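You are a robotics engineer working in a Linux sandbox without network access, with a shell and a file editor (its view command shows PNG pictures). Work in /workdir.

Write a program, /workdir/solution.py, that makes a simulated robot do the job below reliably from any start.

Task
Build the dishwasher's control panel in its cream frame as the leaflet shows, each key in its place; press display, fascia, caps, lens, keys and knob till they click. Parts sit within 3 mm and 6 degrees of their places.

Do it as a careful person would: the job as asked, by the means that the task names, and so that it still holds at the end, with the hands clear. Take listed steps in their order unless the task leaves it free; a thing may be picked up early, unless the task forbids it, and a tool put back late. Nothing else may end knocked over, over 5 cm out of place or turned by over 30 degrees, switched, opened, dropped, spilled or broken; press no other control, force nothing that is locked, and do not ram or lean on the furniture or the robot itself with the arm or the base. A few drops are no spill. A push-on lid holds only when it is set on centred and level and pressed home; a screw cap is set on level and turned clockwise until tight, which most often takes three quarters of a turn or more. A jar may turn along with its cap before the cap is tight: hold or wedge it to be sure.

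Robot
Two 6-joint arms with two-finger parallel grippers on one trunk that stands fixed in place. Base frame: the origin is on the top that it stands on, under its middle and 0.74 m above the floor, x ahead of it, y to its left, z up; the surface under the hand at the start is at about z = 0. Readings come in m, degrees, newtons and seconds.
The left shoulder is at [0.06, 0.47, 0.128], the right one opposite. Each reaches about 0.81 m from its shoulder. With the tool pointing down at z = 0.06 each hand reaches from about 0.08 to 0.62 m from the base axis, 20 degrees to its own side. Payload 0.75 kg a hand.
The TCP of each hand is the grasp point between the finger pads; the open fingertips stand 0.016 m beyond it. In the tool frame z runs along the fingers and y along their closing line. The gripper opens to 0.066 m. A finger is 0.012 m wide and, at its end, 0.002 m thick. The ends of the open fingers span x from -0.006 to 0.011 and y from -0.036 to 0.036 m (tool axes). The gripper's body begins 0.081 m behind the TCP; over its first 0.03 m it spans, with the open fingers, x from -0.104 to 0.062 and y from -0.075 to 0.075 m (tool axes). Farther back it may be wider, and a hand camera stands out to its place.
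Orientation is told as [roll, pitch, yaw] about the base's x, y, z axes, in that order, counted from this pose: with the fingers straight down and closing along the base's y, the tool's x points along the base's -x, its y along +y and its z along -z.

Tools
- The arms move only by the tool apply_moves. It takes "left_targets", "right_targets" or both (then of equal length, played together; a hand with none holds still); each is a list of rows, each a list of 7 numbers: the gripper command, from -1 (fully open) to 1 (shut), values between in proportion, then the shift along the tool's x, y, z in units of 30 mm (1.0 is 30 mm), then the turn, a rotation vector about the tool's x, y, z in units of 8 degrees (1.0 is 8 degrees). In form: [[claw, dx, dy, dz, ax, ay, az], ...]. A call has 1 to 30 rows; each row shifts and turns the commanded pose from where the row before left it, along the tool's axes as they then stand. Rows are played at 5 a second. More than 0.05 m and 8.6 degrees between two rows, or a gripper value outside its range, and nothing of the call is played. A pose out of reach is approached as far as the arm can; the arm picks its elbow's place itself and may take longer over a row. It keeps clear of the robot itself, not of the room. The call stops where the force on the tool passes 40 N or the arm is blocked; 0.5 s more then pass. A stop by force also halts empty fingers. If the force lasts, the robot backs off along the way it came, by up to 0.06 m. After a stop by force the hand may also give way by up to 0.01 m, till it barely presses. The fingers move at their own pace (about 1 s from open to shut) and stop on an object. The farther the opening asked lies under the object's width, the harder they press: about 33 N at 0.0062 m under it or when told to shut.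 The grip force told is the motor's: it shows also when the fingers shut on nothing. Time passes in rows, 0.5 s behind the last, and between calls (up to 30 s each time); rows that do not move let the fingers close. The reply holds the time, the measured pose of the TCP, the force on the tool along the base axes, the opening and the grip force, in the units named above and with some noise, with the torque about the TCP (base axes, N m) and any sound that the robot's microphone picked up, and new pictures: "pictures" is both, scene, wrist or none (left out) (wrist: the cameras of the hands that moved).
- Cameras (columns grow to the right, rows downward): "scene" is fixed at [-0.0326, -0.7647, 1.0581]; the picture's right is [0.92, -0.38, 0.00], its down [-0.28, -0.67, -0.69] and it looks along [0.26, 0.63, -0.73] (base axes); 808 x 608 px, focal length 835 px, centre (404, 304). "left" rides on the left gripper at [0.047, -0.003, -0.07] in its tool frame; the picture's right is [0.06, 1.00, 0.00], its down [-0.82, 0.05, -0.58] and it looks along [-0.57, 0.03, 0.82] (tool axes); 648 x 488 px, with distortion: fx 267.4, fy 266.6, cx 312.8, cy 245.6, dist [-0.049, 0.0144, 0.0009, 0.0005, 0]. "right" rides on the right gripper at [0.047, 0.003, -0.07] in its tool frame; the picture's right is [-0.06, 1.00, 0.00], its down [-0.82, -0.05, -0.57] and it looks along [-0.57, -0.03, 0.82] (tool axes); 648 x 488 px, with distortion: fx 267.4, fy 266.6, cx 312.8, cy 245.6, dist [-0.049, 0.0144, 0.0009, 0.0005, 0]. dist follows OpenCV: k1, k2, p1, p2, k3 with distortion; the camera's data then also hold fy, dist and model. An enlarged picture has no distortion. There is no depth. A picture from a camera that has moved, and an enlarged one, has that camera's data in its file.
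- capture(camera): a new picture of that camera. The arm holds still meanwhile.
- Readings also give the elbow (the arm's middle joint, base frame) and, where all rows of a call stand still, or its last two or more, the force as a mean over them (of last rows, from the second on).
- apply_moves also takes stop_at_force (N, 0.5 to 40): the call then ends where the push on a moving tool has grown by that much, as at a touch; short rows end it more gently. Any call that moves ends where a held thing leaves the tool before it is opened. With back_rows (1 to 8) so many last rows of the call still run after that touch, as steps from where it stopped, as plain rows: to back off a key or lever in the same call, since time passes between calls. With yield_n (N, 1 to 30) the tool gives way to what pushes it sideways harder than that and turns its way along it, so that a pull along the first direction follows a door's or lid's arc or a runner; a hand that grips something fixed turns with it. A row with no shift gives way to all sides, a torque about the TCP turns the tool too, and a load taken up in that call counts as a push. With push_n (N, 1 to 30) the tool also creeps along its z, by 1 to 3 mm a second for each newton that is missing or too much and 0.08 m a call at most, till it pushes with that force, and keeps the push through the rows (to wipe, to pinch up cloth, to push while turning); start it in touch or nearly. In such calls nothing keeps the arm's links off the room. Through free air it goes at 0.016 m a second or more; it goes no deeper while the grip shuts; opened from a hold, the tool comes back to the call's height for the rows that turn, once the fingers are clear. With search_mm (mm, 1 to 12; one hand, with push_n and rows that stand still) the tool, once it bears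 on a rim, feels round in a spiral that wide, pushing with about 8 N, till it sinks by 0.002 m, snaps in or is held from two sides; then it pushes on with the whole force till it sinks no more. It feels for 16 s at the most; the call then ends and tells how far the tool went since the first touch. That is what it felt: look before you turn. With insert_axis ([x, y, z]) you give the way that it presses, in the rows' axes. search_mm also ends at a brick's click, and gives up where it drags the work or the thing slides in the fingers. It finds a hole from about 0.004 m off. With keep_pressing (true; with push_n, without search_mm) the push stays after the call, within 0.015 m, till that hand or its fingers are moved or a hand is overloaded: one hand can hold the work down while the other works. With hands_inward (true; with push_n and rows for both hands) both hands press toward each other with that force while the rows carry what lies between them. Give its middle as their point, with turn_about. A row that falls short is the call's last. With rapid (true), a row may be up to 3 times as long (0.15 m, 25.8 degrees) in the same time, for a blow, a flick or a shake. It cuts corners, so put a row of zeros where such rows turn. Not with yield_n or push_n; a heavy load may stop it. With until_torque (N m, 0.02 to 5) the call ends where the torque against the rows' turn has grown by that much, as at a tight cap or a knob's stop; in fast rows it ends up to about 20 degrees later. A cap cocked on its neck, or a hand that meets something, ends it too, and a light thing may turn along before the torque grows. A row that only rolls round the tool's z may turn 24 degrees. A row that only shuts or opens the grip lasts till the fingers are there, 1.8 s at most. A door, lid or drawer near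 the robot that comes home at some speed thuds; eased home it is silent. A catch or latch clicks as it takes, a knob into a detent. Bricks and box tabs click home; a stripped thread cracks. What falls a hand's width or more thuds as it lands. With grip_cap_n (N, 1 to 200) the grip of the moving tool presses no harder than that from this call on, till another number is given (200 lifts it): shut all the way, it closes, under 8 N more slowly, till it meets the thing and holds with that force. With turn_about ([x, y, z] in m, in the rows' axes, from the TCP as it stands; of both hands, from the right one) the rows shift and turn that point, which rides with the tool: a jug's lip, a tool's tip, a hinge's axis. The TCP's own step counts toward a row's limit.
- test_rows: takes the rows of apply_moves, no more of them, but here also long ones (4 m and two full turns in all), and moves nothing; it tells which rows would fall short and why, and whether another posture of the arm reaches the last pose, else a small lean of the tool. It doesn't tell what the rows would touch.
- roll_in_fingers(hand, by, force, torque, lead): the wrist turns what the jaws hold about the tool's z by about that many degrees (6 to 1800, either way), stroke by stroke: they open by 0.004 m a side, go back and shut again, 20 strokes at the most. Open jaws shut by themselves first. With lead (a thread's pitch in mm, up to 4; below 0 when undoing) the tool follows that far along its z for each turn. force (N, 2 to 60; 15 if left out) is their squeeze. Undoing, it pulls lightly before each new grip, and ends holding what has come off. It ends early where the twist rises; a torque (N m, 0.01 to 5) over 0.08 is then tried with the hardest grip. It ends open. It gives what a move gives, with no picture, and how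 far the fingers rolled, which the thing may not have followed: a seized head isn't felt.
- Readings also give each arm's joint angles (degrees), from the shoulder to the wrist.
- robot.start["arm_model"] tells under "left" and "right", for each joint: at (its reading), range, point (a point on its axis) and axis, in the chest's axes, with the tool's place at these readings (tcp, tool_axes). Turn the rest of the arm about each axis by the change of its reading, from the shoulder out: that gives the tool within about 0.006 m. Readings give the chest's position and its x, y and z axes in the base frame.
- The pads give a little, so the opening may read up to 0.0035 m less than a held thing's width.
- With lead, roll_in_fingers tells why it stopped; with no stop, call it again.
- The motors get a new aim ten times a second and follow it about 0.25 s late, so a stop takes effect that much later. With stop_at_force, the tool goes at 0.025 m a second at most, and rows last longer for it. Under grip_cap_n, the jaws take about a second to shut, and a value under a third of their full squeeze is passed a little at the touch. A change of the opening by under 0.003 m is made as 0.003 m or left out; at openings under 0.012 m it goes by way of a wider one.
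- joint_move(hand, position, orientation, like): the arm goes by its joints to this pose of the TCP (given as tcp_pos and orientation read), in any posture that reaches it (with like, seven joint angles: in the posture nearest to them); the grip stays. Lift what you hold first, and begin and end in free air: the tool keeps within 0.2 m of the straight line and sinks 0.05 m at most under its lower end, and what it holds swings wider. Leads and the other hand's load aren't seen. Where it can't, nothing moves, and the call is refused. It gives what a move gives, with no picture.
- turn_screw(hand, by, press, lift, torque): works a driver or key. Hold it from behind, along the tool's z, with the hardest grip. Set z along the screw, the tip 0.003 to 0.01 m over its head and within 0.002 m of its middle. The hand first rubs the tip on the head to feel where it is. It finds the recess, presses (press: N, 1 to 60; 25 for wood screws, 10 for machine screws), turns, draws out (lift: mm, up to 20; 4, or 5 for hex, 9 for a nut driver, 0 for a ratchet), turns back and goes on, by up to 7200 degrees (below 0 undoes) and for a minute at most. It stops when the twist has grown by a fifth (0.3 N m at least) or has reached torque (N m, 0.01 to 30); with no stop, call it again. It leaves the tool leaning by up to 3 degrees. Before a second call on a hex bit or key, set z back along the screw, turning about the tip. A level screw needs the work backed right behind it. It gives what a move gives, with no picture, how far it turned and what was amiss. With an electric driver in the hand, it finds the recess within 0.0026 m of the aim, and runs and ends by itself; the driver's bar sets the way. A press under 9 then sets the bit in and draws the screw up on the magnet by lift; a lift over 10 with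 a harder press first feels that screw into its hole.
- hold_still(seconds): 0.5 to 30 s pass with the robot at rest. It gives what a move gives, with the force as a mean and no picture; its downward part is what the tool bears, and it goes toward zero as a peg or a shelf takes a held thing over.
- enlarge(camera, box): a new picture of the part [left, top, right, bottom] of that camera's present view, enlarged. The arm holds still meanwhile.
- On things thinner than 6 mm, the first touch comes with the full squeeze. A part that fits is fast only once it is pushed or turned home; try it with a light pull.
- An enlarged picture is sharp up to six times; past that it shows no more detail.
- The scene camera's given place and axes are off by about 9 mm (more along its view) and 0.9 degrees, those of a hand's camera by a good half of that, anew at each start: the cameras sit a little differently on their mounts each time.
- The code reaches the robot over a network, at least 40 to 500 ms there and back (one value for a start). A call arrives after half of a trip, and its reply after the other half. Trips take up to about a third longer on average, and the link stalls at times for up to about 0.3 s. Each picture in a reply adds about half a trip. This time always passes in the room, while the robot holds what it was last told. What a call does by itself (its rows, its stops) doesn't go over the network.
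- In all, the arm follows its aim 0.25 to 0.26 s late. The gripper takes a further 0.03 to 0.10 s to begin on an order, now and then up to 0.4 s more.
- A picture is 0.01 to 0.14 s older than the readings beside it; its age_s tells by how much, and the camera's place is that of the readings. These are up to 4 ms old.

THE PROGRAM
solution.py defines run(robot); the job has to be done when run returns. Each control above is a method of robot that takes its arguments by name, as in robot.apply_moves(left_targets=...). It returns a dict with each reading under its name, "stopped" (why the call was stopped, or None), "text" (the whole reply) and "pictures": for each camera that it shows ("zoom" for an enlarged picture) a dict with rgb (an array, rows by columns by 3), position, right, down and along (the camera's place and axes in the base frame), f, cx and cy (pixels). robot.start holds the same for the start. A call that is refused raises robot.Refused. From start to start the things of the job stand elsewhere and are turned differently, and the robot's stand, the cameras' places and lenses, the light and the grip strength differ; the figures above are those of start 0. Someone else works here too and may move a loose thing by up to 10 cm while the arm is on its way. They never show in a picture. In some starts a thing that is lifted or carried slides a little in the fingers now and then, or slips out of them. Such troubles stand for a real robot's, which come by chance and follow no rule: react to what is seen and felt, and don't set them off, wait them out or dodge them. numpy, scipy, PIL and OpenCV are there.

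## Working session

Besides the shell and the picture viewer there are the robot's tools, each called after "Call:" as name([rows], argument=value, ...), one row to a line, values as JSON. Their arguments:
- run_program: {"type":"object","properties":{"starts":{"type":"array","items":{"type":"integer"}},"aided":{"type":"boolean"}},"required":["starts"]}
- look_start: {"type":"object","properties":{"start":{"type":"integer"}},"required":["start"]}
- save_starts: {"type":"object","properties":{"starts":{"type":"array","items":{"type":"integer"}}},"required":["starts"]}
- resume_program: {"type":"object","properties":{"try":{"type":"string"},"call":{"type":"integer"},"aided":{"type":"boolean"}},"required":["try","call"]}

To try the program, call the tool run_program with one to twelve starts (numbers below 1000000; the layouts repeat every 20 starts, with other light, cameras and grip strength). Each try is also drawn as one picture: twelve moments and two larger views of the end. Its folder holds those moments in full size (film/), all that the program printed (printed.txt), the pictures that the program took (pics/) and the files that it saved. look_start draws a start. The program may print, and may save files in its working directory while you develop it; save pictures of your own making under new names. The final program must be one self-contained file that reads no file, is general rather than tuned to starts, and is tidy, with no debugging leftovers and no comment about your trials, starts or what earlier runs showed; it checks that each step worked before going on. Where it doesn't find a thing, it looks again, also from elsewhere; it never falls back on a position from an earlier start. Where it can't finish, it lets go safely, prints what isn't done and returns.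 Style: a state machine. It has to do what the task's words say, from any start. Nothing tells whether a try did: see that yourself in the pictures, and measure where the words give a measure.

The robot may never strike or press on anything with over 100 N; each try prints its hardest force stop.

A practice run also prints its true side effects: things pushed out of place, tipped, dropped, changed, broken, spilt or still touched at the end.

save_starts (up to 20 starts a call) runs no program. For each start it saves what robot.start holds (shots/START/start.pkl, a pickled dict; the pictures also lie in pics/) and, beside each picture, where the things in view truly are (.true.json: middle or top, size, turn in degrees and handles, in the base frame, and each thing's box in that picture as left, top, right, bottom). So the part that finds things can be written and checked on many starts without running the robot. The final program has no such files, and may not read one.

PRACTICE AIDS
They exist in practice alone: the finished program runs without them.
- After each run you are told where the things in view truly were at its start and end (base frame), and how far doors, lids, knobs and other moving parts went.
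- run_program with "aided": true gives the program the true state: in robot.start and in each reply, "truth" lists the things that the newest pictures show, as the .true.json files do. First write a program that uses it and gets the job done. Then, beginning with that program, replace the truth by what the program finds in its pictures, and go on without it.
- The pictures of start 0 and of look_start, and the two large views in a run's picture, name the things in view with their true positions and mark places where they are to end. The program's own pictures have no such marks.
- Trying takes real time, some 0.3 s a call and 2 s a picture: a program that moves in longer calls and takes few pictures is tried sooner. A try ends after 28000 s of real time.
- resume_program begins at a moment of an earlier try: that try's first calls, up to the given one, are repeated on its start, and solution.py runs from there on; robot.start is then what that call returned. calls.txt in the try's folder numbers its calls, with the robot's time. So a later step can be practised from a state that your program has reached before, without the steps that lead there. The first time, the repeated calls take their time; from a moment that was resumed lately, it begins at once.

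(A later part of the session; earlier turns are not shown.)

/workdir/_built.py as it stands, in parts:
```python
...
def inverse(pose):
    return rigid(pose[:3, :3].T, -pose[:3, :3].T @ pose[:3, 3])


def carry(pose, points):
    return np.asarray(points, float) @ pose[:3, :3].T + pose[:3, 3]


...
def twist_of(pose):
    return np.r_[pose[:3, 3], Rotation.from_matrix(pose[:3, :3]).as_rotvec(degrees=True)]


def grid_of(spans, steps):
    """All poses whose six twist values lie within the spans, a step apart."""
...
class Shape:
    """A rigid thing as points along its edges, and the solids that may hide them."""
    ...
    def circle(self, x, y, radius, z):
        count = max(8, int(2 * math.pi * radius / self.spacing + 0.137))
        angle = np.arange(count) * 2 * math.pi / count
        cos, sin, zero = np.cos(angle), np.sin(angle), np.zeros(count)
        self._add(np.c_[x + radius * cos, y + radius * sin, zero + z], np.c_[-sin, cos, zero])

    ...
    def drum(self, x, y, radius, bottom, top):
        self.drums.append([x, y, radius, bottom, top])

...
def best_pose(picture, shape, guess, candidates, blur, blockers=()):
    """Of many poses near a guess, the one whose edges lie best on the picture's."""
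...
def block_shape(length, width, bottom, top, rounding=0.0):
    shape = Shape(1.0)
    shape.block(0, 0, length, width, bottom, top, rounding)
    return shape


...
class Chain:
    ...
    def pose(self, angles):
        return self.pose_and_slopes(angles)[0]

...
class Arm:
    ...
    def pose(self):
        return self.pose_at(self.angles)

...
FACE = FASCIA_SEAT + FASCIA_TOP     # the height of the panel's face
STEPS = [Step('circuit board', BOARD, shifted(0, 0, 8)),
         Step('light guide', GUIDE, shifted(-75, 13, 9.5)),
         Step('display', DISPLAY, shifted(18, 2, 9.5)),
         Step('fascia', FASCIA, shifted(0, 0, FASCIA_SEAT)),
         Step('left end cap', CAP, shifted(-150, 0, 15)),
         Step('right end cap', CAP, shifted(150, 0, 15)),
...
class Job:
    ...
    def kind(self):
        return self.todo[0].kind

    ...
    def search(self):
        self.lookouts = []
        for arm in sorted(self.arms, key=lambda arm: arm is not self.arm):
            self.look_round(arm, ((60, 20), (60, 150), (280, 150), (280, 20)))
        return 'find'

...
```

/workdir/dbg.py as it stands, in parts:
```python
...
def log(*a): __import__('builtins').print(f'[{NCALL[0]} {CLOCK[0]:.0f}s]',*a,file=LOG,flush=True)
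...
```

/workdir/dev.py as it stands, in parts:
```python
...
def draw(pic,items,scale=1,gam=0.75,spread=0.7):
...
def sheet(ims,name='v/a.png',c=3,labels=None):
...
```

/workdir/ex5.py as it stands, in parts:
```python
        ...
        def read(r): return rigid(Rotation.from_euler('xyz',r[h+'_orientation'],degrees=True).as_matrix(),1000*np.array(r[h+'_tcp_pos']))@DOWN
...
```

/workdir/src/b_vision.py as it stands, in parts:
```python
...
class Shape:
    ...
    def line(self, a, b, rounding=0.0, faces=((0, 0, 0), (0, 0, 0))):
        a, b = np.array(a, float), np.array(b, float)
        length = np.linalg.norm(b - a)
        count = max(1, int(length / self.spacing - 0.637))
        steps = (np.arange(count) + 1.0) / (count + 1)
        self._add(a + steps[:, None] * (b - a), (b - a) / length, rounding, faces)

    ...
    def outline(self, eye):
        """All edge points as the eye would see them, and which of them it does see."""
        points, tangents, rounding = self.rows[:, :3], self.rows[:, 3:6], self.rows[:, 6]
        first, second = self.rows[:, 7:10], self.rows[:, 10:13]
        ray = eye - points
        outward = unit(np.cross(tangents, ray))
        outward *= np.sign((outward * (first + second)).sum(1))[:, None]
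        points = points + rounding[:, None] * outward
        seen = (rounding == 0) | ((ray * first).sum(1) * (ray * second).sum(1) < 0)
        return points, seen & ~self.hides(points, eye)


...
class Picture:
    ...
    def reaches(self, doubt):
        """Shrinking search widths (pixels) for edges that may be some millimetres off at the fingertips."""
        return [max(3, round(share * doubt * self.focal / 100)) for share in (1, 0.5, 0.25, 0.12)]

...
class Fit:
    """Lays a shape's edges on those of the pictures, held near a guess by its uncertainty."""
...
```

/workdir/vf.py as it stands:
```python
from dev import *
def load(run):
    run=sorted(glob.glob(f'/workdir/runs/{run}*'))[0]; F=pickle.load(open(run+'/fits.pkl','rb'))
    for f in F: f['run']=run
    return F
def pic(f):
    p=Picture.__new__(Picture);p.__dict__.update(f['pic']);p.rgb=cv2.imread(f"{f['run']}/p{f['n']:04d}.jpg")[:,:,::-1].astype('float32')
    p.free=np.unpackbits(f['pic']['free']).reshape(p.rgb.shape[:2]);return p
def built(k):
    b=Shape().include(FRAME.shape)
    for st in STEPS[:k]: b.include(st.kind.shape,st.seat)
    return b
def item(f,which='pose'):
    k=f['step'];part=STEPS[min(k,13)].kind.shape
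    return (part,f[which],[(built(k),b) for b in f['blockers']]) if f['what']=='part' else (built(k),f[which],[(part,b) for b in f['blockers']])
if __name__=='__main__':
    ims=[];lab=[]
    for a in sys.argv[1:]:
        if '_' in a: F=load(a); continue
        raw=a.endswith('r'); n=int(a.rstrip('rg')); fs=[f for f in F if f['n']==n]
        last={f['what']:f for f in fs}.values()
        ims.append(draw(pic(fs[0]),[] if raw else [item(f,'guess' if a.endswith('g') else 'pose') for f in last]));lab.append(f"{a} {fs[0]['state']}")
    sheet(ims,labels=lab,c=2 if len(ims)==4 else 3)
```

View /workdir/v/a.png

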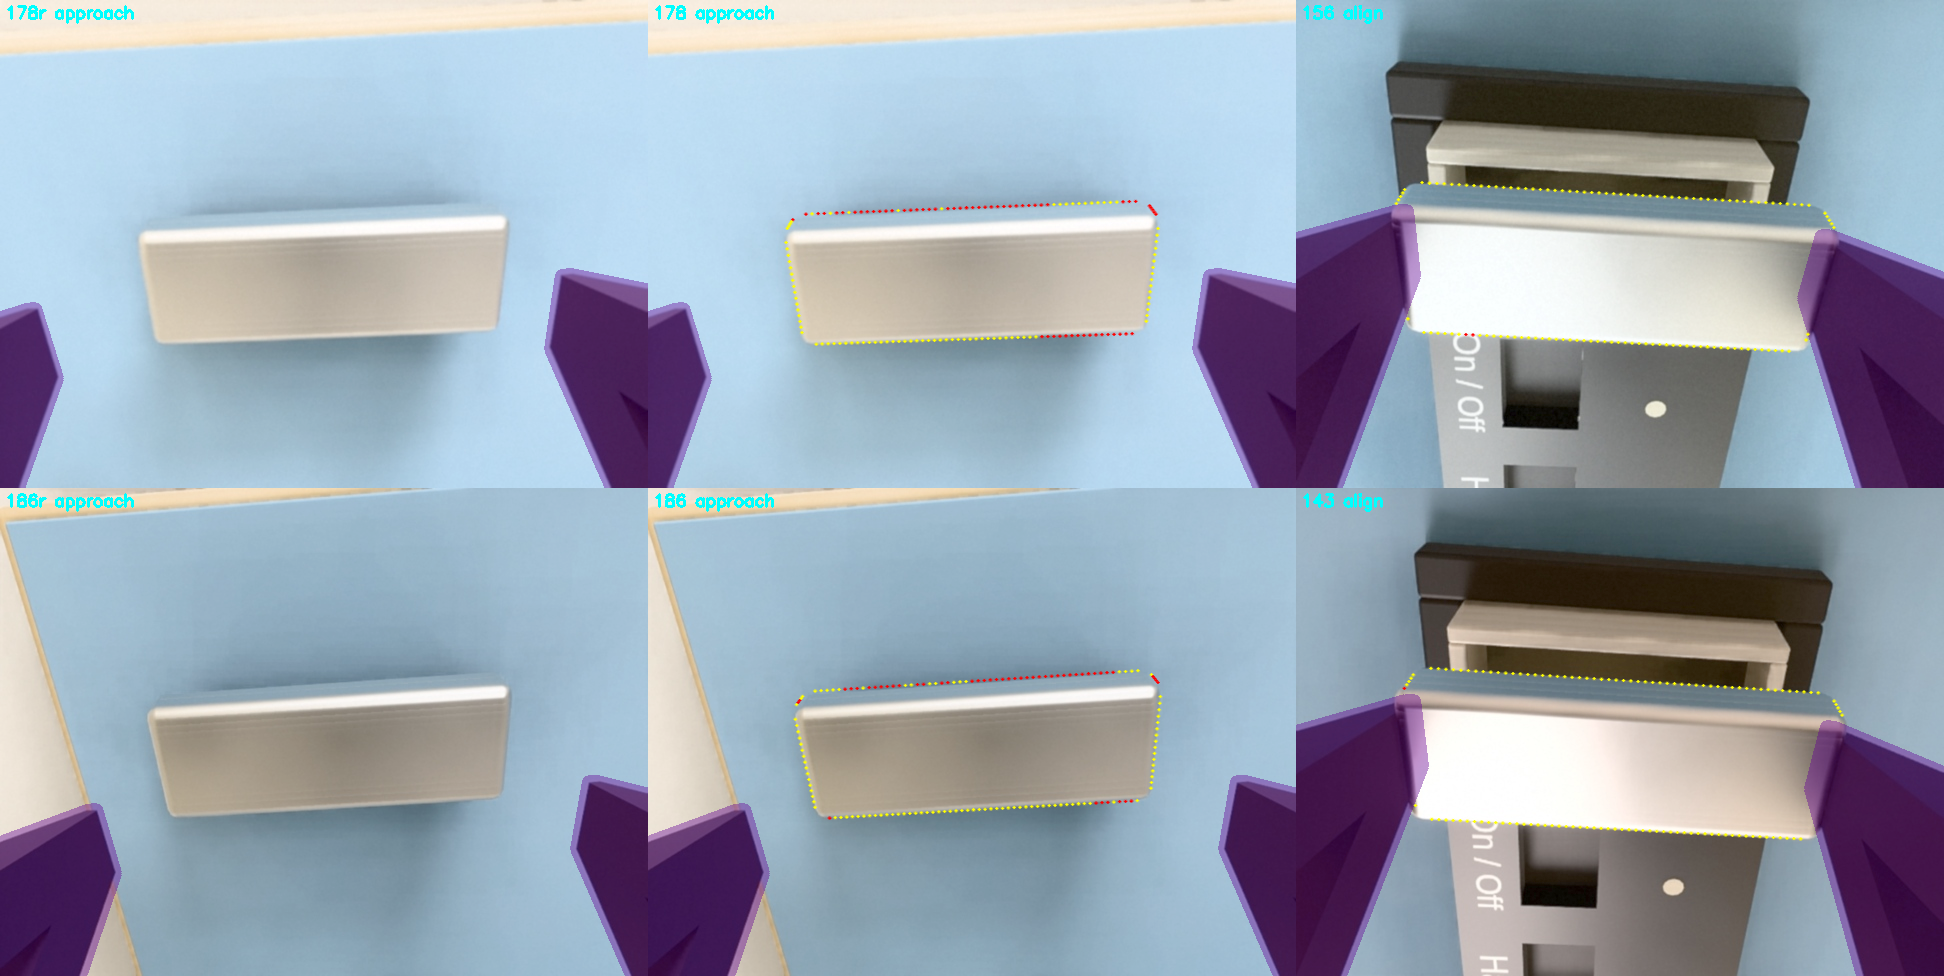

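```bash
cd /workdir && grep -n "" runs/016_start5/log.txt | sed -n '/FIND knob/,$p' | cut -d: -f2- | cut -c1-170; python3 -c "
import json
for t in json.load(open('start0/pics/000_scene.true.json')): print(t)
" 2>/dev/null | cut -c1-260 || ls start0/pics shots/0/pics
```

```text
[577 960s] FIND knob right
[577 960s] APPROACH knob right
[579 965s]    TRUE 180.0 208.0 foot -37.2 top -19.2 yaw -0.0 tilt 0
[579 965s]    fit part p579 n=105 share=0.95 moved [ 0.66 -0.13  2.24  0.09  0.1   0.  ] strain 1.5
[579 965s] GRASP knob right
[582 970s]    MAT seen 2.2 felt 2.4 [4.1 2.5 8.2]
[586 976s] BRING knob right
[587 980s] ALIGN knob right
[588 980s]    TRUE -2.0 0.0 foot 19.8 top 38.8 yaw -0.0 tilt 1
[589 980s]    TRUE -2.0 0.0 foot 20.8 top 38.8 yaw -0.0 tilt 1
[589 980s]    fit part p589 n=78 share=0.99 moved [ 0.21  0.28 -0.14  0.12  0.16  0.  ] strain 1.1
[589 980s]    fit built p588 n=734 share=0.85 moved [ 0.03 -0.44 -0.08  0.14  0.09  0.04] strain 1.3
[589 980s]    EST [-1.21 -0.48 21.25  0.49 -0.27  0.07] held [-1.09  0.28  0.15  0.2   0.16  0.  ]
[590 982s]    play 4  [ 0.59  2.28 14.89  0.31 -0.05 -0.  ] F [-1.1  1.  -0.5] open 35
[591 982s]    TRUE 0.0 3.0 foot 13.8 top 32.8 yaw -0.0 tilt 0
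[592 982s]    TRUE 0.0 3.0 foot 13.8 top 32.8 yaw -0.0 tilt 0
[592 982s]    fit part p592 n=79 share=0.96 moved [-0.04 -0.01 -0.05  0.04  0.06 -0.  ] strain 0.3
[592 982s]    fit built p591 n=740 share=0.90 moved [-0.01  0.05  0.01 -0.03 -0.07  0.03] strain 0.5
[592 982s]    EST [ 0.63  2.15 14.7   0.38  0.08 -0.03] held [-1.12  0.27  0.1   0.24  0.22  0.  ]
[593 984s]    play 4  [-0.23  0.52 13.68 -0.22  0.07 -0.13] F [-1.4 -5.2 -2.4] open 35
[593 984s] INSERT knob right
[594 986s]    play 8  [-3.8   1.3   9.25  0.38  1.07 -0.11] F [1.6 3.  7.8] open 35
[595 992s]    play 26  [-0.62 -1.13  6.67 -0.21 -0.23  0.13] F [-3.5 -3.9 -2. ] open 35
[596 993s]    play 1  [-0.51 -0.7   7.36 -0.11 -0.23  0.14] F [-0.5  0.   1.3] open 35
[597 994s]    play 2  [-0.34 -0.12  7.33  0.09 -0.33  0.14] F [-0.5 -1.5  0.3] open 41
[598 996s]    play 5  [ 0.12  0.03 13.85 -0.26 -0.74  0.29] F [3.8 7.6 1. ] open 41
[598 996s] CHECK knob right
[600 998s]    TRUE 1.0 -1.0 foot 2.8 top 20.8 yaw 6.0 tilt 0
[600 998s]    fit built p600 n=803 share=0.92 moved [ 0.08  0.1   0.16  0.02  0.06 -0.09] strain 0.8
[600 998s]    fit part p600 n=105 share=0.83 moved [ 0.74 -0.96  2.66  0.74  1.27  0.  ] strain 2.8
[600 998s] PRESS knob right
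[601 1000s]    play 4  [ 0.35  0.43 12.45  0.22  0.29  0.19] F [-0.5 -2.1 -0.7] open 0
[602 1001s]    play 4  [-0.44  1.05  8.96  0.21  0.28 -0.03] F [-0.9 -1.6 -1. ] open 0
[603 1002s]    play 5  [-0.01 -0.2   3.1  -0.08  0.18 -0.07] F [2.1 2.2 6.5] open 0
[604 1004s]    SAYS heard: snap
[604 1004s]    play 5  [ 0.44 -0.04  2.08  0.02  0.28 -0.09] F [ 3.2  4.8 16.1] open 0
[605 1006s]    play 7  [ 0.88 -0.58 14.9  -0.19 -0.32 -0.05] F [-0.5 -1.7 -1.1] open 0
[605 1006s] CHECK knob right
[607 1008s]    TRUE 1.0 -1.0 foot 1.8 top 19.8 yaw 6.0 tilt 0
[607 1008s]    fit built p607 n=802 share=0.92 moved [ 0.14 -0.23 -0.2   0.04 -0.03  0.06] strain 0.8
[607 1008s]    fit part p607 n=105 share=0.59 moved [-0.29 -0.87 -1.07  0.65 -2.    0.  ] strain 2.4
[607 1008s] FIND  right
[607 1008s] FINISH  right
[608 1012s] PRINT The panel is built.
[608 1012s] friction [array([0.11, 0.71, 0.27, 0.09, 0.  , 0.08]), array([0.1 , 0.65, 0.21, 0.06, 0.02, 0.05])]
```

```bash
cd /workdir && python3 vf.py 016_start5 579r 592r 607r 560r 600r 600; ls shots/0 shots/0/pics; python3 -c "
import json,glob
T=json.load(open(sorted(glob.glob('shots/0/pics/*scene.true.json'))[0]))
T=T if isinstance(T,list) else T.get('things',T)
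for t in T: print({k:v for k,v in t.items() if k not in('box',)})
" | cut -c1-300
```

```text
shots/0:
pics
start.pkl

shots/0/pics:
000_left.json
000_left.png
000_left.true.json
000_right.json
000_right.png
000_right.true.json
000_scene.json
000_scene.png
000_scene.true.json
{'name': 'circuit board', 'centre': [0.408, 0.305, 0.05], 'size': [0.27, 0.046, 0.04], 'yaw': -90.0, 'tilt': 0, 'foot_top_z': [0.03, 0.07]}
{'name': 'light guide', 'centre': [0.323, 0.43, 0.028], 'size': [0.096, 0.009, 0.012], 'yaw': -90.0, 'tilt': 0, 'foot_top_z': [0.022, 0.034]}
{'name': 'dial ring', 'centre': [0.485, -0.115, 0.025], 'size': [0.046, 0.046, 0.006], 'yaw': -90.0, 'tilt': 0, 'foot_top_z': [0.022, 0.028]}
{'name': 'display module', 'centre': [0.323, 0.32, 0.028], 'size': [0.056, 0.022, 0.011], 'yaw': -90.0, 'tilt': 0, 'foot_top_z': [0.022, 0.033]}
{'name': 'panel fascia', 'centre': [0.408, -0.135, 0.032], 'size': [0.279, 0.058, 0.02], 'yaw': -90.0, 'tilt': 0, 'foot_top_z': [0.022, 0.042]}
{'name': 'end cap', 'centre': [0.408, 0.48, 0.031], 'size': [0.02, 0.058, 0.017], 'yaw': -90.0, 'tilt': 0, 'foot_top_z': [0.022, 0.039]}
{'name': 'end cap', 'centre': [0.408, -0.31, 0.031], 'size': [0.02, 0.058, 0.017], 'yaw': -90.0, 'tilt': 0, 'foot_top_z': [0.022, 0.039]}
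{'name': 'display lens', 'centre': [0.481, 0.385, 0.027], 'size': [0.066, 0.03, 0.009], 'yaw': -90.0, 'tilt': 0, 'foot_top_z': [0.022, 0.031]}
{'name': 'power key', 'centre': [0.323, -0.27, 0.029], 'size': [0.02, 0.014, 0.014], 'yaw': -90.0, 'tilt': 0, 'foot_top_z': [0.022, 0.036]}
{'name': 'option key', 'centre': [0.323, -0.12, 0.029], 'size': [0.02, 0.014, 0.014], 'yaw': -90.0, 'tilt': 0, 'foot_top_z': [0.022, 0.036]}
{'name': 'option key', 'centre': [0.323, -0.22, 0.029], 'size': [0.02, 0.014, 0.014], 'yaw': -90.0, 'tilt': 0, 'foot_top_z': [0.022, 0.036]}
{'name': 'option key', 'centre': [0.323, -0.32, 0.029], 'size': [0.02, 0.014, 0.014], 'yaw': -90.0, 'tilt': 0, 'foot_top_z': [0.022, 0.036]}
{'name': 'start key', 'centre': [0.323, -0.17, 0.029], 'size': [0.02, 0.014, 0.014], 'yaw': -90.0, 'tilt': 0, 'foot_top_z': [0.022, 0.036]}
{'name': 'programme knob', 'centre': [0.485, -0.205, 0.031], 'size': [0.036, 0.036, 0.018], 'yaw': -90.0, 'tilt': 0, 'foot_top_z': [0.022, 0.04]}
{'name': 'panel frame', 'centre': [0.278, 0.085, 0.033], 'size': [0.32, 0.058, 0.022], 'yaw': -90.0, 'tilt': 0, 'foot_top_z': [0.022, 0.044]}
{'name': 'panel kit board', 'centre': [0.363, 0.085, 0.016], 'size': [0.86, 0.32, 0.031], 'yaw': -90.0, 'tilt': 0, 'foot_top_z': [0.0, 0.031]}
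```

View /workdir/v/a.png

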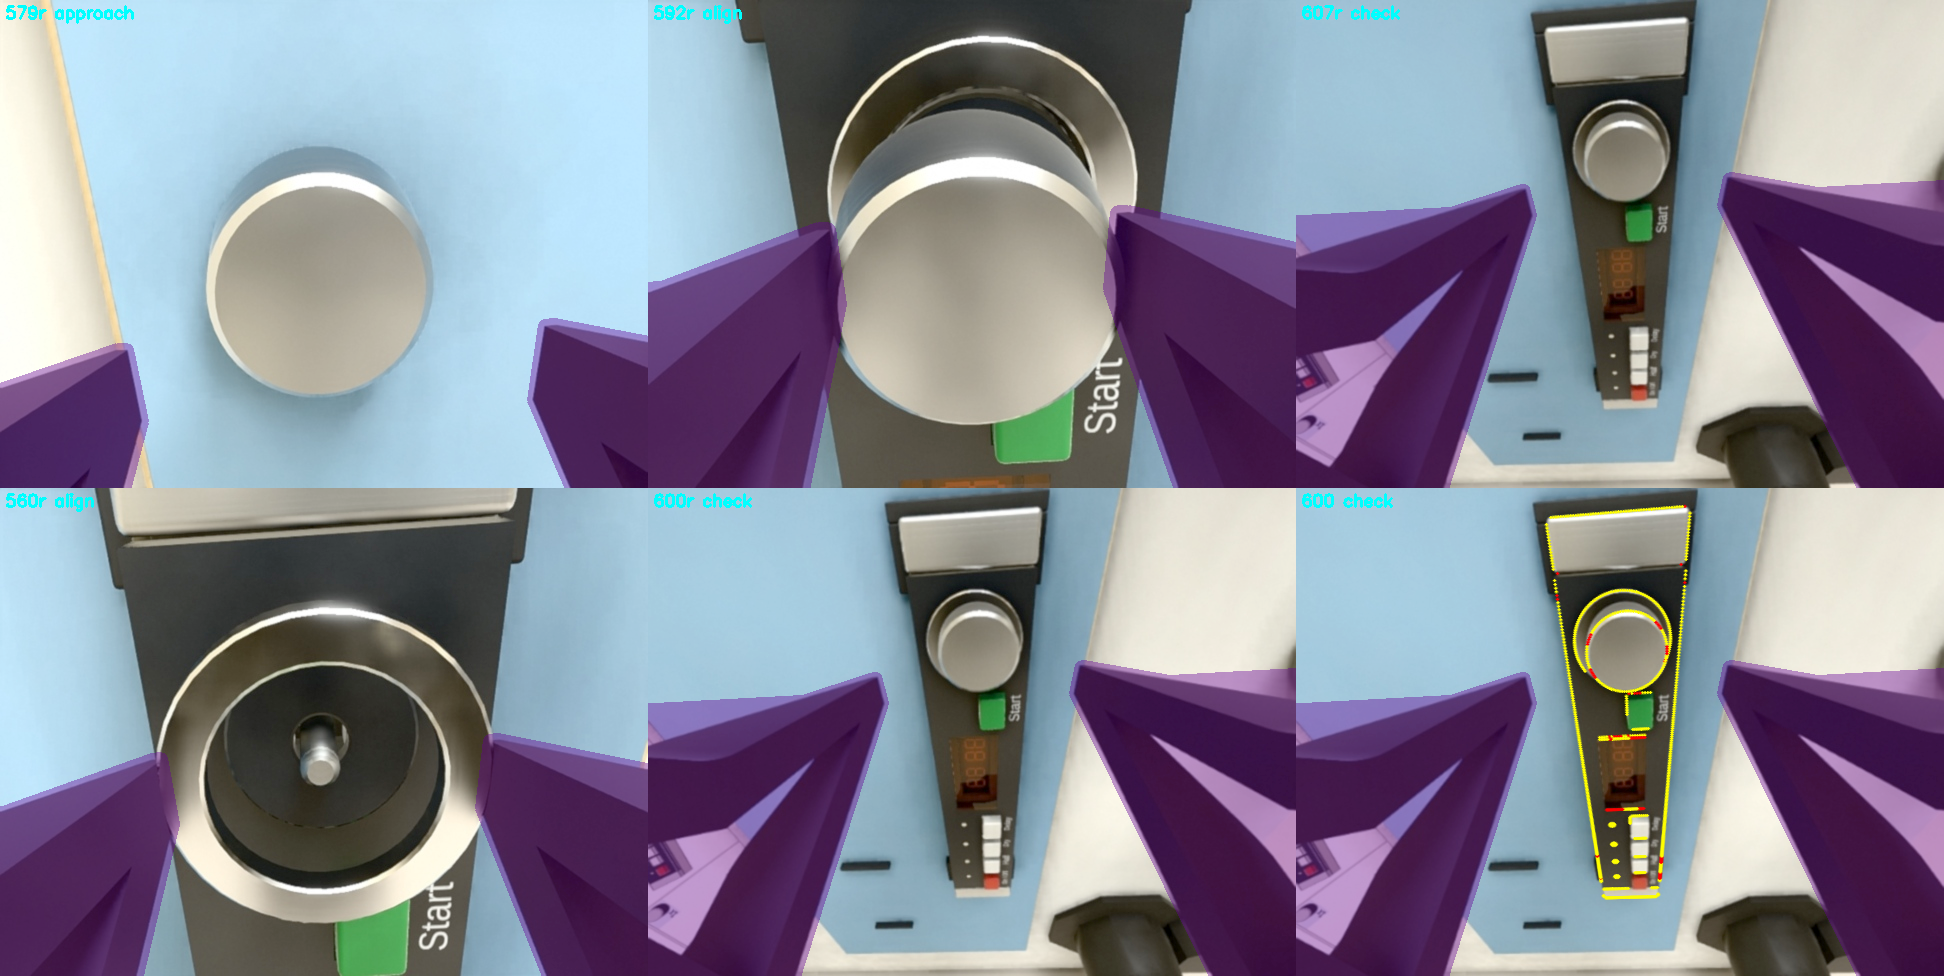

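```bash
cd /workdir && python3 - <<'E'
import re
p='src/b_vision.py'; s=open(p).read()
s=s.replace("""        seen = (rounding == 0) | ((ray * first).sum(1) * (ray * second).sum(1) < 0)
""","""        facing = np.array([(ray * first).sum(1), (ray * second).sum(1)])
        seen = np.where(rounding == 0, facing.max(0) >= 0, facing.prod(0) < 0)
""")
open(p,'w').write(s)
E
cat > t13.py <<'E'
from vf import *
import re
def cap(L,W,r,g,low=8):
    s=block_shape(W,L,low,17,r)
    if g is not None:
        for i in(-1,1):
            x=i*(W/2-r+r*math.cos(math.radians(g))); z=17-r+r*math.sin(math.radians(g))
            s.line((x,-L/2+r,z),(x,L/2-r,z),0,((i,0,0),)*2)
    return s
S=[]
for run in ['016_start%d'%i for i in range(1,6)]+['015_start%d'%i for i in range(6)]:
    F=load(run); log=open(F[0]['run']+'/log.txt').read() if F else ''
    for f in F:
        if f['step'] in(4,5) and f['what']=='part' and f['state']=='approach' and f['share']>0.45:
            S.append((f,pic(f)))
print(len(S))
for par in [(58,20,1.2,None),(58,20,1.2,25),(58,20,2,25),(58,20,2.5,25),(58,20,2,10),(58,20,2,25,7),(58,20,2,25,9),(58,20,1.6,25),(58,20,3,25)]:
    sh=cap(*par); R=[]
    for f,p in S:
        fit=Fit([p],sh,f['guess'],(3,3,1.5,0.4,0.4,3),p.reaches(2.5)); R.append([fit.share,fit.pose[2,3]-22,*twist_of(inverse(f['pose'])@fit.pose)[:2]])
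    R=np.array(R); print(par,R.mean(0),R.std(0),R[:,0].min())
E
python3 t13.py
```

```text
18
(58, 20, 1.2, None) [ 0.73 -1.87  0.02 -0.02] [0.16 1.01 0.06 0.02] 0.47333333333333333
(58, 20, 1.2, 25) [ 0.78 -1.77 -0.1  -0.01] [0.11 1.02 0.11 0.02] 0.6617647058823529
(58, 20, 2, 25) [ 0.91 -1.2   0.05 -0.04] [0.07 0.92 0.29 0.13] 0.7766497461928934
(58, 20, 2.5, 25) [ 0.79 -0.58  0.2  -0.01] [0.12 1.02 0.37 0.07] 0.6684210526315789
(58, 20, 2, 10) [ 0.71 -1.21  0.14 -0.04] [0.08 0.97 0.25 0.13] 0.649746192893401
(58, 20, 2, 25, 7) [ 0.81 -1.19 -0.04 -0.04] [0.11 0.97 0.2  0.13] 0.6834170854271356
(58, 20, 2, 25, 9) [ 0.77 -0.99  0.28 -0.01] [0.1  1.04 0.31 0.07] 0.6820512820512821
(58, 20, 1.6, 25) [ 0.81 -1.48 -0.   -0.02] [0.11 1.01 0.15 0.06] 0.6862745098039216
(58, 20, 3, 25) [ 0.81 -0.11  0.35 -0.01] [0.13 1.08 0.38 0.06] 0.6174863387978142
```

```bash
cd /workdir && cat >> t13.py <<'E'
print()
H=[]
for run in ['016_start%d'%i for i in range(1,6)]:
    F=load(run); last={}
    for f in F:
        if f['step'] in(4,5) and f['what']=='part' and f['state']=='align': last[f['n']]=f
    H+=[(f,pic(f)) for f in last.values()]
for par in [(58,20,2,25),(57.5,20,2,25),(57.5,19.7,2,25),(57.3,20,2,20),(57.5,20,2,30),(57.5,20,2.2,25),(57.5,20,2,25,8.3),(57.5,20,2,25,7.7)]:
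    sh=cap(*par); R=[];Q=[]
    for f,p in S:
        fit=Fit([p],sh,f['guess'],(3,3,1.5,0.4,0.4,3),p.reaches(2.5)); R.append([fit.share,fit.pose[2,3]-22,*twist_of(inverse(f['pose'])@fit.pose)[:2]])
    for f,p in H:
        fit=Fit([p],sh,f['pose'],(0.8, 0.3, 0.4, 0.6, 0.5, 0.5),p.reaches(1.5)); Q.append([fit.share,*fit.change[[0,2,4]]])
    R=np.array(R);Q=np.array(Q); print(par,R.mean(0),'%.2f'%R[:,0].min(),'|',Q.mean(0),Q[:,0].min())
E
sed -i 's/^for par in \[(58,20,1.2,None).*/for par in []:/' t13.py; python3 t13.py; grep -h -A3 "EST" runs/016_start*/log.txt | head -0; for s in 1 3 5; do sed -n '/FIND left end cap/,/FIND lens/p' runs/016_start$s/log.txt | grep -E "EST|TRUE" | sed -n '2,7p' | cut -c1-150; done
```

```text
18

(58, 20, 2, 25) [ 0.91 -1.2   0.05 -0.04] 0.78 | [ 0.78 -0.    0.7  -0.09] 0.6524390243902439
(57.5, 20, 2, 25) [ 0.81 -0.3   0.13 -0.05] 0.70 | [ 0.77 -0.07  0.68 -0.05] 0.6524390243902439
(57.5, 19.7, 2, 25) [ 0.95 -0.23  0.2  -0.06] 0.90 | [ 0.66 -0.06  0.47  0.1 ] 0.3597560975609756
(57.3, 20, 2, 20) [ 0.79  0.06  0.15 -0.03] 0.48 | [ 0.68 -0.02  0.56 -0.02] 0.6463414634146342
(57.5, 20, 2, 30) [ 0.83 -0.34  0.15 -0.05] 0.70 | [ 0.83 -0.1   0.84 -0.07] 0.6441717791411042
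(57.5, 20, 2.2, 25) [ 0.79 -0.15  0.17 -0.05] 0.48 | [ 0.64 -0.01  0.57 -0.07] 0.3950617283950617
(57.5, 20, 2, 25, 8.3) [ 0.76 -0.33  0.17 -0.05] 0.46 | [ 0.69  0.02  0.72 -0.1 ] 0.6341463414634146
(57.5, 20, 2, 25, 7.7) [ 0.81 -0.27  0.09 -0.05] 0.69 | [ 0.92 -0.08  0.67 -0.04] 0.6606060606060606
[162 285s]    TRUE -4.0 0.0 foot 20.0 top 39.0 yaw -0.0 tilt 1
[163 285s]    TRUE -4.0 0.0 foot 20.0 top 39.0 yaw -0.0 tilt 1
[163 285s]    EST [-2.45 -0.62 19.02  0.65 -0.11 -0.02] held [ 2.81  0.23 -2.98 -0.11 -1.17  0.02]
[165 287s]    TRUE -2.0 0.0 foot 12.0 top 30.0 yaw -0.0 tilt 1
[166 287s]    TRUE -2.0 0.0 foot 12.0 top 30.0 yaw -0.0 tilt 1
[166 287s]    EST [-0.34 -0.2  10.5   0.3  -0.58 -0.1 ] held [ 3.05  0.22 -3.19 -0.   -1.83  0.03]
[162 295s]    TRUE 0.0 2.0 foot 24.0 top 41.0 yaw -0.0 tilt 0
[163 295s]    TRUE 0.0 2.0 foot 24.0 top 41.0 yaw -0.0 tilt 0
[163 295s]    EST [ 0.78  2.3  22.62  0.33  1.08  0.12] held [ 0.34 -0.01 -3.52 -0.04  0.46  0.08]
[165 298s]    TRUE -1.0 0.0 foot 12.0 top 30.0 yaw -0.0 tilt 1
[166 298s]    TRUE -1.0 0.0 foot 12.0 top 30.0 yaw -0.0 tilt 1
[166 298s]    EST [-0.75  0.45 10.93  0.24  0.84 -0.06] held [ 0.13 -0.02 -3.38 -0.07  1.11  0.07]
[177 310s]    TRUE -247.0 190.0 foot -15.0 top 2.0 yaw -0.0 tilt 0
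[186 325s]    TRUE -3.0 -1.0 foot 25.0 top 44.0 yaw -0.0 tilt 2
[187 325s]    TRUE -3.0 -1.0 foot 25.0 top 44.0 yaw -0.0 tilt 2
[187 325s]    EST [-2.61 -0.69 24.42  0.85  0.67 -0.01] held [ 1.26 -0.09 -3.25 -0.64  0.09 -0.17]
[189 328s]    TRUE -1.0 3.0 foot 11.0 top 29.0 yaw 1.0 tilt 1
[190 328s]    TRUE -1.0 3.0 foot 12.0 top 29.0 yaw 1.0 tilt 1
```

```bash
cd /workdir && cat > t14.py <<'E'
exec(open('t13.py').read().split('for par in []')[0])
from multiprocessing import Pool
H=[]
for run in ['016_start%d'%i for i in range(1,6)]:
    F=load(run); first={};last={}
    for f in F:
        if f['step'] in(4,5) and f['what']=='part' and f['state']=='align': first.setdefault(f['step'],f)
    H+=[(f,pic(f)) for f in first.values()]
def ev(par):
    sh=cap(*par); R=[];Q=[]
    for f,p in S[::2]:
        fit=Fit([p],sh,f['guess'],(3,3,1.5,0.4,0.4,3),p.reaches(2.5)); R.append([fit.share,fit.pose[2,3]-22])
    for f,p in H:
        g=f['guess']; rough=best_pose(p,sh,g,g@grid_of((4,0,4,0,0,0),(0.4,1,0.4,1,1,1)),p.focal/250)
        fit=Fit([p],sh,g,(2.5,0.4,2,0.6,0.6,0.7),p.reaches(1.0),start=rough); Q.append([fit.share,*fit.change[[0,2,4]]])
    R=np.array(R);Q=np.array(Q); return R[:,0].mean()+Q[:,0].mean(),par,R.mean(0),Q.mean(0),Q.std(0)
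if __name__=='__main__':
    P=list(itertools.product((57.5,57.8),(19.4,19.6,19.8),(1.8,2,2.2),(25,32),(7.5,8,8.5,9)))
    for r in sorted(Pool(os.cpu_count()).map(ev,P),key=lambda r:-r[0])[:12]: print('%.2f'%r[0],*r[1:])
E
nproc; OMP_NUM_THREADS=1 timeout 550 python3 t14.py
```

```text
2
18
1.95 (57.8, 19.8, 2, 25, 7.5) [ 0.96 -1.15] [ 0.99  0.19 -0.79 -0.05] [0.01 0.47 0.31 0.14]
1.94 (57.5, 19.8, 2.2, 32, 7.5) [ 0.95 -0.43] [ 0.99  0.11 -0.25 -0.13] [0.01 0.29 0.3  0.27]
1.94 (57.5, 19.6, 1.8, 25, 7.5) [ 0.95 -0.76] [ 0.99  0.17 -0.6  -0.1 ] [0.01 0.39 0.33 0.16]
1.94 (57.5, 19.8, 1.8, 32, 8) [ 0.95 -0.84] [ 0.99  0.16 -0.85 -0.11] [0.01 0.43 0.28 0.22]
1.94 (57.8, 19.8, 2.2, 25, 7.5) [ 0.95 -0.91] [ 0.99  0.14 -0.45 -0.04] [0.01 0.35 0.32 0.2 ]
1.94 (57.8, 19.8, 1.8, 25, 8) [ 0.95 -1.3 ] [ 0.98  0.14 -0.98 -0.  ] [0.02 0.49 0.25 0.19]
1.94 (57.5, 19.8, 2, 32, 7.5) [ 0.95 -0.66] [ 0.99  0.19 -0.64 -0.15] [0.01 0.43 0.38 0.31]
1.93 (57.5, 19.8, 2.2, 25, 7.5) [ 0.94 -0.45] [ 0.99  0.09 -0.19 -0.01] [0.01 0.26 0.31 0.28]
1.92 (57.8, 19.8, 2, 32, 7.5) [ 0.93 -1.12] [ 0.99  0.21 -0.84 -0.16] [0.01 0.53 0.31 0.38]
1.92 (57.5, 19.8, 2, 32, 8) [ 0.93 -0.61] [ 0.99  0.04 -0.42 -0.06] [0.01 0.33 0.23 0.18]
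1.92 (57.8, 19.8, 1.8, 32, 7.5) [ 0.94 -1.34] [ 0.98  0.27 -1.19 -0.17] [0.02 0.67 0.32 0.41]
1.91 (57.8, 19.8, 1.8, 25, 7.5) [ 0.92 -1.37] [ 0.99  0.25 -1.14 -0.07] [0.01 0.62 0.33 0.11]
```

```bash
cd /workdir && cat > st.py <<'E'
import sys,re,glob,numpy as np,collections
np.set_printoptions(precision=1,suppress=True,linewidth=200,floatmode='fixed')
H={'circuit board':40,'light guide':12,'display':11.2,'fascia':20.2,'cap':17,'lens':9,'key':14,'dial ring':6.4,'knob':18}
D=collections.defaultdict(list);E=collections.defaultdict(list);M=collections.defaultdict(list)
num=lambda s:[float(x) for x in re.findall(r'-?\d+\.?\d*',s)]
for d in [d for a in sys.argv[1:] for d in sorted(glob.glob(f'runs/{a}*'))]:
    T=None;last=None;fin=None;kind=None
    for l in open(d+'/log.txt'):
        m=re.match(r'\[(\d+) (\d+)s\] +(\w+)(.*)',l)
        if not m: continue
        n,t,k,rest=m.groups(); rest=rest.strip()
        if k=='FIND':
            if fin is not None and state in('CHECK','VERIFY'): E[kind].append(fin)
            nm=rest.rsplit(' ',1)[0]; kind=next((h for h in H if nm.endswith(h)),None); fin=None
        if k=='TRUE' and kind: v=num(rest); T=np.array([v[0],v[1],(v[2]+v[3]-H[kind])/2,v[4]]); fin=T
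        elif k=='fit' and 'part' in rest: sh=float(re.search(r'share=(\S+)',rest).group(1))
        elif k=='EST' and T is not None: v=num(rest); last=np.r_[np.array(v[:3])-T[:3],v[6:9],v[10],sh]
        elif k=='MAT': M[kind].append(num(rest)[:2])
        elif k=='INSERT' and last is not None: D[kind].append(last); last=None
        if k.isupper() and k not in('TRUE','EST','MAT','SAYS','PRINT','LOST'): state=k
print('kind: est-true uvz, held xyz pitch, share | sd | final true uvz yaw | sd | mat seen felt')
for k in H:
    if D[k]: a=np.array(D[k]); e=np.array(E[k] or [[9]*4]); print(k[:7].ljust(7),len(a),a.mean(0),a.std(0)[:3],'|',e.mean(0),e.std(0),np.mean(M[k],0) if M[k] else '')
E
python3 st.py 016
```

```text
kind: est-true uvz, held xyz pitch, share | sd | final true uvz yaw | sd | mat seen felt
circuit 5 [-0.2  0.1  0.2  0.0 -0.0 -0.0 -0.0  0.9] [0.3 0.2 0.3] | [-0.2  0.0  0.0  0.0] [0.4 0.0 0.0 0.0] 
light g 5 [-0.1 -0.0  0.9  0.0  0.1 -0.4  0.2  1.0] [0.4 0.2 0.3] | [ 0.0 -0.4  0.0 -0.2] [0.6 0.5 0.0 0.4] [0.6 0.9]
display 5 [ 0.2  0.2  0.1  0.9  0.0 -0.4 -0.0  0.9] [0.2 0.5 0.2] | [ 0.0 -0.6  0.4  0.0] [0.6 0.5 0.0 0.0] [0.1 1.0]
fascia  6 [ 0.3  0.2 -0.6  0.2  0.1  0.7 -2.3  0.9] [0.7 0.7 0.3] | [0.0 0.0 0.4 0.0] [0.0 0.0 0.0 0.0] 
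cap     8 [ 0.2  0.2 -1.7  0.5  0.1 -2.9 -0.2  1.0] [1.0 0.7 0.2] | [ 0.2 -0.2  0.0 -0.1] [0.4 0.7 0.0 0.3] [-2.0  1.1]
lens    3 [ 0.1 -0.3  0.2 -0.1 -0.1 -1.3  0.2  1.0] [0.2 0.4 0.1] | [0.0 0.3 0.0 0.0] [0.0 0.5 0.0 0.0] [-0.1  0.7]
key     15 [-0.4  0.0  0.7  0.1 -0.0 -1.1  0.2  1.0] [0.6 0.4 0.7] | [ 0.0  0.1  0.0 -0.1] [0.0 0.4 0.0 0.5] [0.1 1.4]
dial ri 3 [ 0.3  0.2 -1.0 -0.5  0.1 -1.7 -0.1  1.0] [0.2 0.5 0.1] | [ 0.7 -0.7 -0.4 -0.3] [0.5 0.5 0.0 0.5] [-0.9  2.0]
knob    4 [ 0.5  0.2  0.1 -0.1  0.1  0.0 -3.2  1.0] [0.6 0.6 0.2] | [ 1.0 -0.3  1.8  2.0] [0.0 0.5 0.0 2.8] [1.9 1.9]
```

```bash
cd /workdir && cat > t15.py <<'E'
from vf import *
def one(x,y,r,z):
    s=Shape(0.7); s.circle(x,y,r,z); return s
for name,sh,steps in [('boss',one(110,0,15.8,FACE+4.5),(5,11,12)),('hole',one(110,0,4.85,FACE+4.5),(5,11,12)),('shaft',one(110,0,2.3,48),(5,11,12)),('shaft0',one(110,0,2.3,48),(2,)),('ring',one(110,0,23,FACE+6.4),(13,))]:
    R=[]
    for run in ['016_start%d'%i for i in (1,3,5)]:
        for f in load(run):
            if f['what']=='built' and f['step'] in steps and f['share']>0.8:
                p=pic(f); fit=Fit([p],sh,f['pose'],(1.5,1.5,0.01,0.01,0.01,0.01),(5,3,3),[(STEPS[f['step']].kind.shape,b) for b in f['blockers']])
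                d=np.linalg.norm(carry(inverse(p.pose)@f['pose'],(110,0,40)))
                if fit.count>10 and fit.share>0.6 and d<150: R.append([*fit.change[:2],fit.share,d])
    R=np.array(R); print(name,len(R),np.median(R,0) if len(R) else '',R.std(0) if len(R) else '')
E
python3 t15.py; grep -A14 "ALIGN knob" runs/016_start[13]/log.txt | grep -E "EST|TRUE|play|part" | cut -d'[' -f2- | cut -c1-150 | head -30
```

```text
boss 27 [  0.03  -0.04   0.89 115.61] [ 0.21  0.16  0.09 13.22]
hole 27 [ -0.09  -0.05   0.81 115.61] [ 0.19  0.1   0.12 11.18]
shaft 31 [  0.28  -0.52   0.8  113.23] [ 0.28  0.42  0.09 11.53]
shaft0 0  
ring 14 [  0.19  -0.35   1.   115.55] [ 0.35  0.23  0.09 10.92]
503 820s]    TRUE -1.0 -1.0 foot 15.8 top 34.8 yaw -0.0 tilt 1
504 820s]    TRUE -1.0 -1.0 foot 15.8 top 34.8 yaw -0.0 tilt 1
504 820s]    fit part p504 n=79 share=0.99 moved [-0.22 -0.06 -0.06  0.25  0.27  0.  ] strain 0.8
504 820s]    EST [ 0.15 -0.26 16.86  0.39 -0.39  0.09] held [-0.83 -0.06 -0.31  0.01 -0.47  0.  ]
505 822s]    play 4  [ 0.14  1.81 16.14  0.33  0.03 -0.05] F [0.6 2.3 1. ] open 35
506 822s]    TRUE -1.0 1.0 foot 15.8 top 33.8 yaw -0.0 tilt 1
507 822s]    TRUE -1.0 1.0 foot 15.8 top 33.8 yaw -0.0 tilt 1
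507 822s]    fit part p507 n=79 share=1.00 moved [-0.07  0.02 -0.06  0.02  0.12 -0.  ] strain 0.4
507 822s]    EST [ 0.17  1.79 15.94  0.18  0.15 -0.02] held [-0.9  -0.04 -0.37  0.03 -0.35  0.  ]
508 824s]    play 4  [ 1.27 -0.86 14.13 -0.33 -0.03 -0.04] F [-0.1 -1.6 -1.1] open 35
509 826s]    play 4  [ 0.5   0.19 12.92  0.06 -0.16 -0.04] F [-2.3 -3.5 -1.2] open 35
510 879s]    TRUE -2.0 -1.0 foot 19.8 top 38.8 yaw -0.0 tilt 1
511 879s]    TRUE -2.0 -1.0 foot 19.8 top 38.8 yaw -0.0 tilt 1
511 879s]    fit part p511 n=76 share=1.00 moved [-0.32  0.21  0.07  0.18  0.17 -0.  ] strain 0.9
511 879s]    EST [-1.26 -0.68 20.32  1.04 -0.45 -0.05] held [-0.13  0.21  0.12  0.32  0.14  0.  ]
512 881s]    play 4  [ 0.5   1.42 15.98  0.12  0.14 -0.02] F [-1.1 -3.1 -1.5] open 35
513 881s]    TRUE 0.0 1.0 foot 15.8 top 33.8 yaw -0.0 tilt 0
514 881s]    TRUE 0.0 1.0 foot 15.8 top 33.8 yaw -0.0 tilt 0
514 881s]    fit part p514 n=76 share=0.97 moved [-0.03  0.03 -0.01  0.07  0.13  0.  ] strain 0.4
514 881s]    EST [ 0.66  1.49 15.84  0.21  0.25 -0.07] held [-0.16  0.24  0.11  0.39  0.27  0.  ]
515 883s]    play 4  [-0.02  0.18 11.88 -0.09 -0.05  0.04] F [ 0.2  1.9 -0.7] open 35
516 885s]    play 4  [ 0.13  0.91 13.58  0.21  0.05  0.04] F [ 2.1  2.2 -0.6] open 35
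517 886s]    play 4  [ 0.62  0.39 13.6   0.11 -0.15  0.03] F [-2.7 -4.  -2.3] open 35
523 904s]    TRUE 1.0 1.0 foot 12.8 top 39.8 yaw -0.0 tilt 15
524 904s]    TRUE 1.0 1.0 foot 12.8 top 39.8 yaw -0.0 tilt 15
524 904s]    fit part p524 n=77 share=0.43 moved [ 0.58 -0.09 -0.16  0.   -0.05  0.  ] strain 2.2
524 904s]    fit part p524 n=79 share=0.94 moved [  1.81  -0.19   0.18  -0.37 -12.97   0.  ] strain 4.4
524 904s]    EST [  3.44   0.56  17.39  -0.75 -13.11   0.09] held [  1.65   0.04   0.28   0.02 -12.71  -0.04]
525 907s]    play 5  [-1.92 -0.01 17.3   0.3   0.28 -0.31] F [ 1.5  2.3 -0.4] open 35
526 907s]    TRUE -2.0 0.0 foot 16.8 top 35.8 yaw -0.0 tilt 1
```

```bash
cd /workdir && cat > t16.py <<'E'
from vf import *
ims=[]
for run,n in [('016_start5',592),('016_start1',507),('016_start3',514),('016_start5',579)]:
    f=[f for f in load(run) if f['n']==n and f['what']=='part'][-1]; p=pic(f)
    s=Shape(2.0); s.circle(0,0,16.8,18); s.circle(0,0,18,16.5); s.circle(0,0,18,0); s.drum(0,0,17.9,0.1,16.4); s.drum(0,0,16.7,0.1,17.9)
    im=draw(p,[(s,f['pose'])],scale=1.5); ims.append(im[100:700,150:850])
sheet(ims,c=2)
E
python3 t16.py
```

```text
(no output)
```

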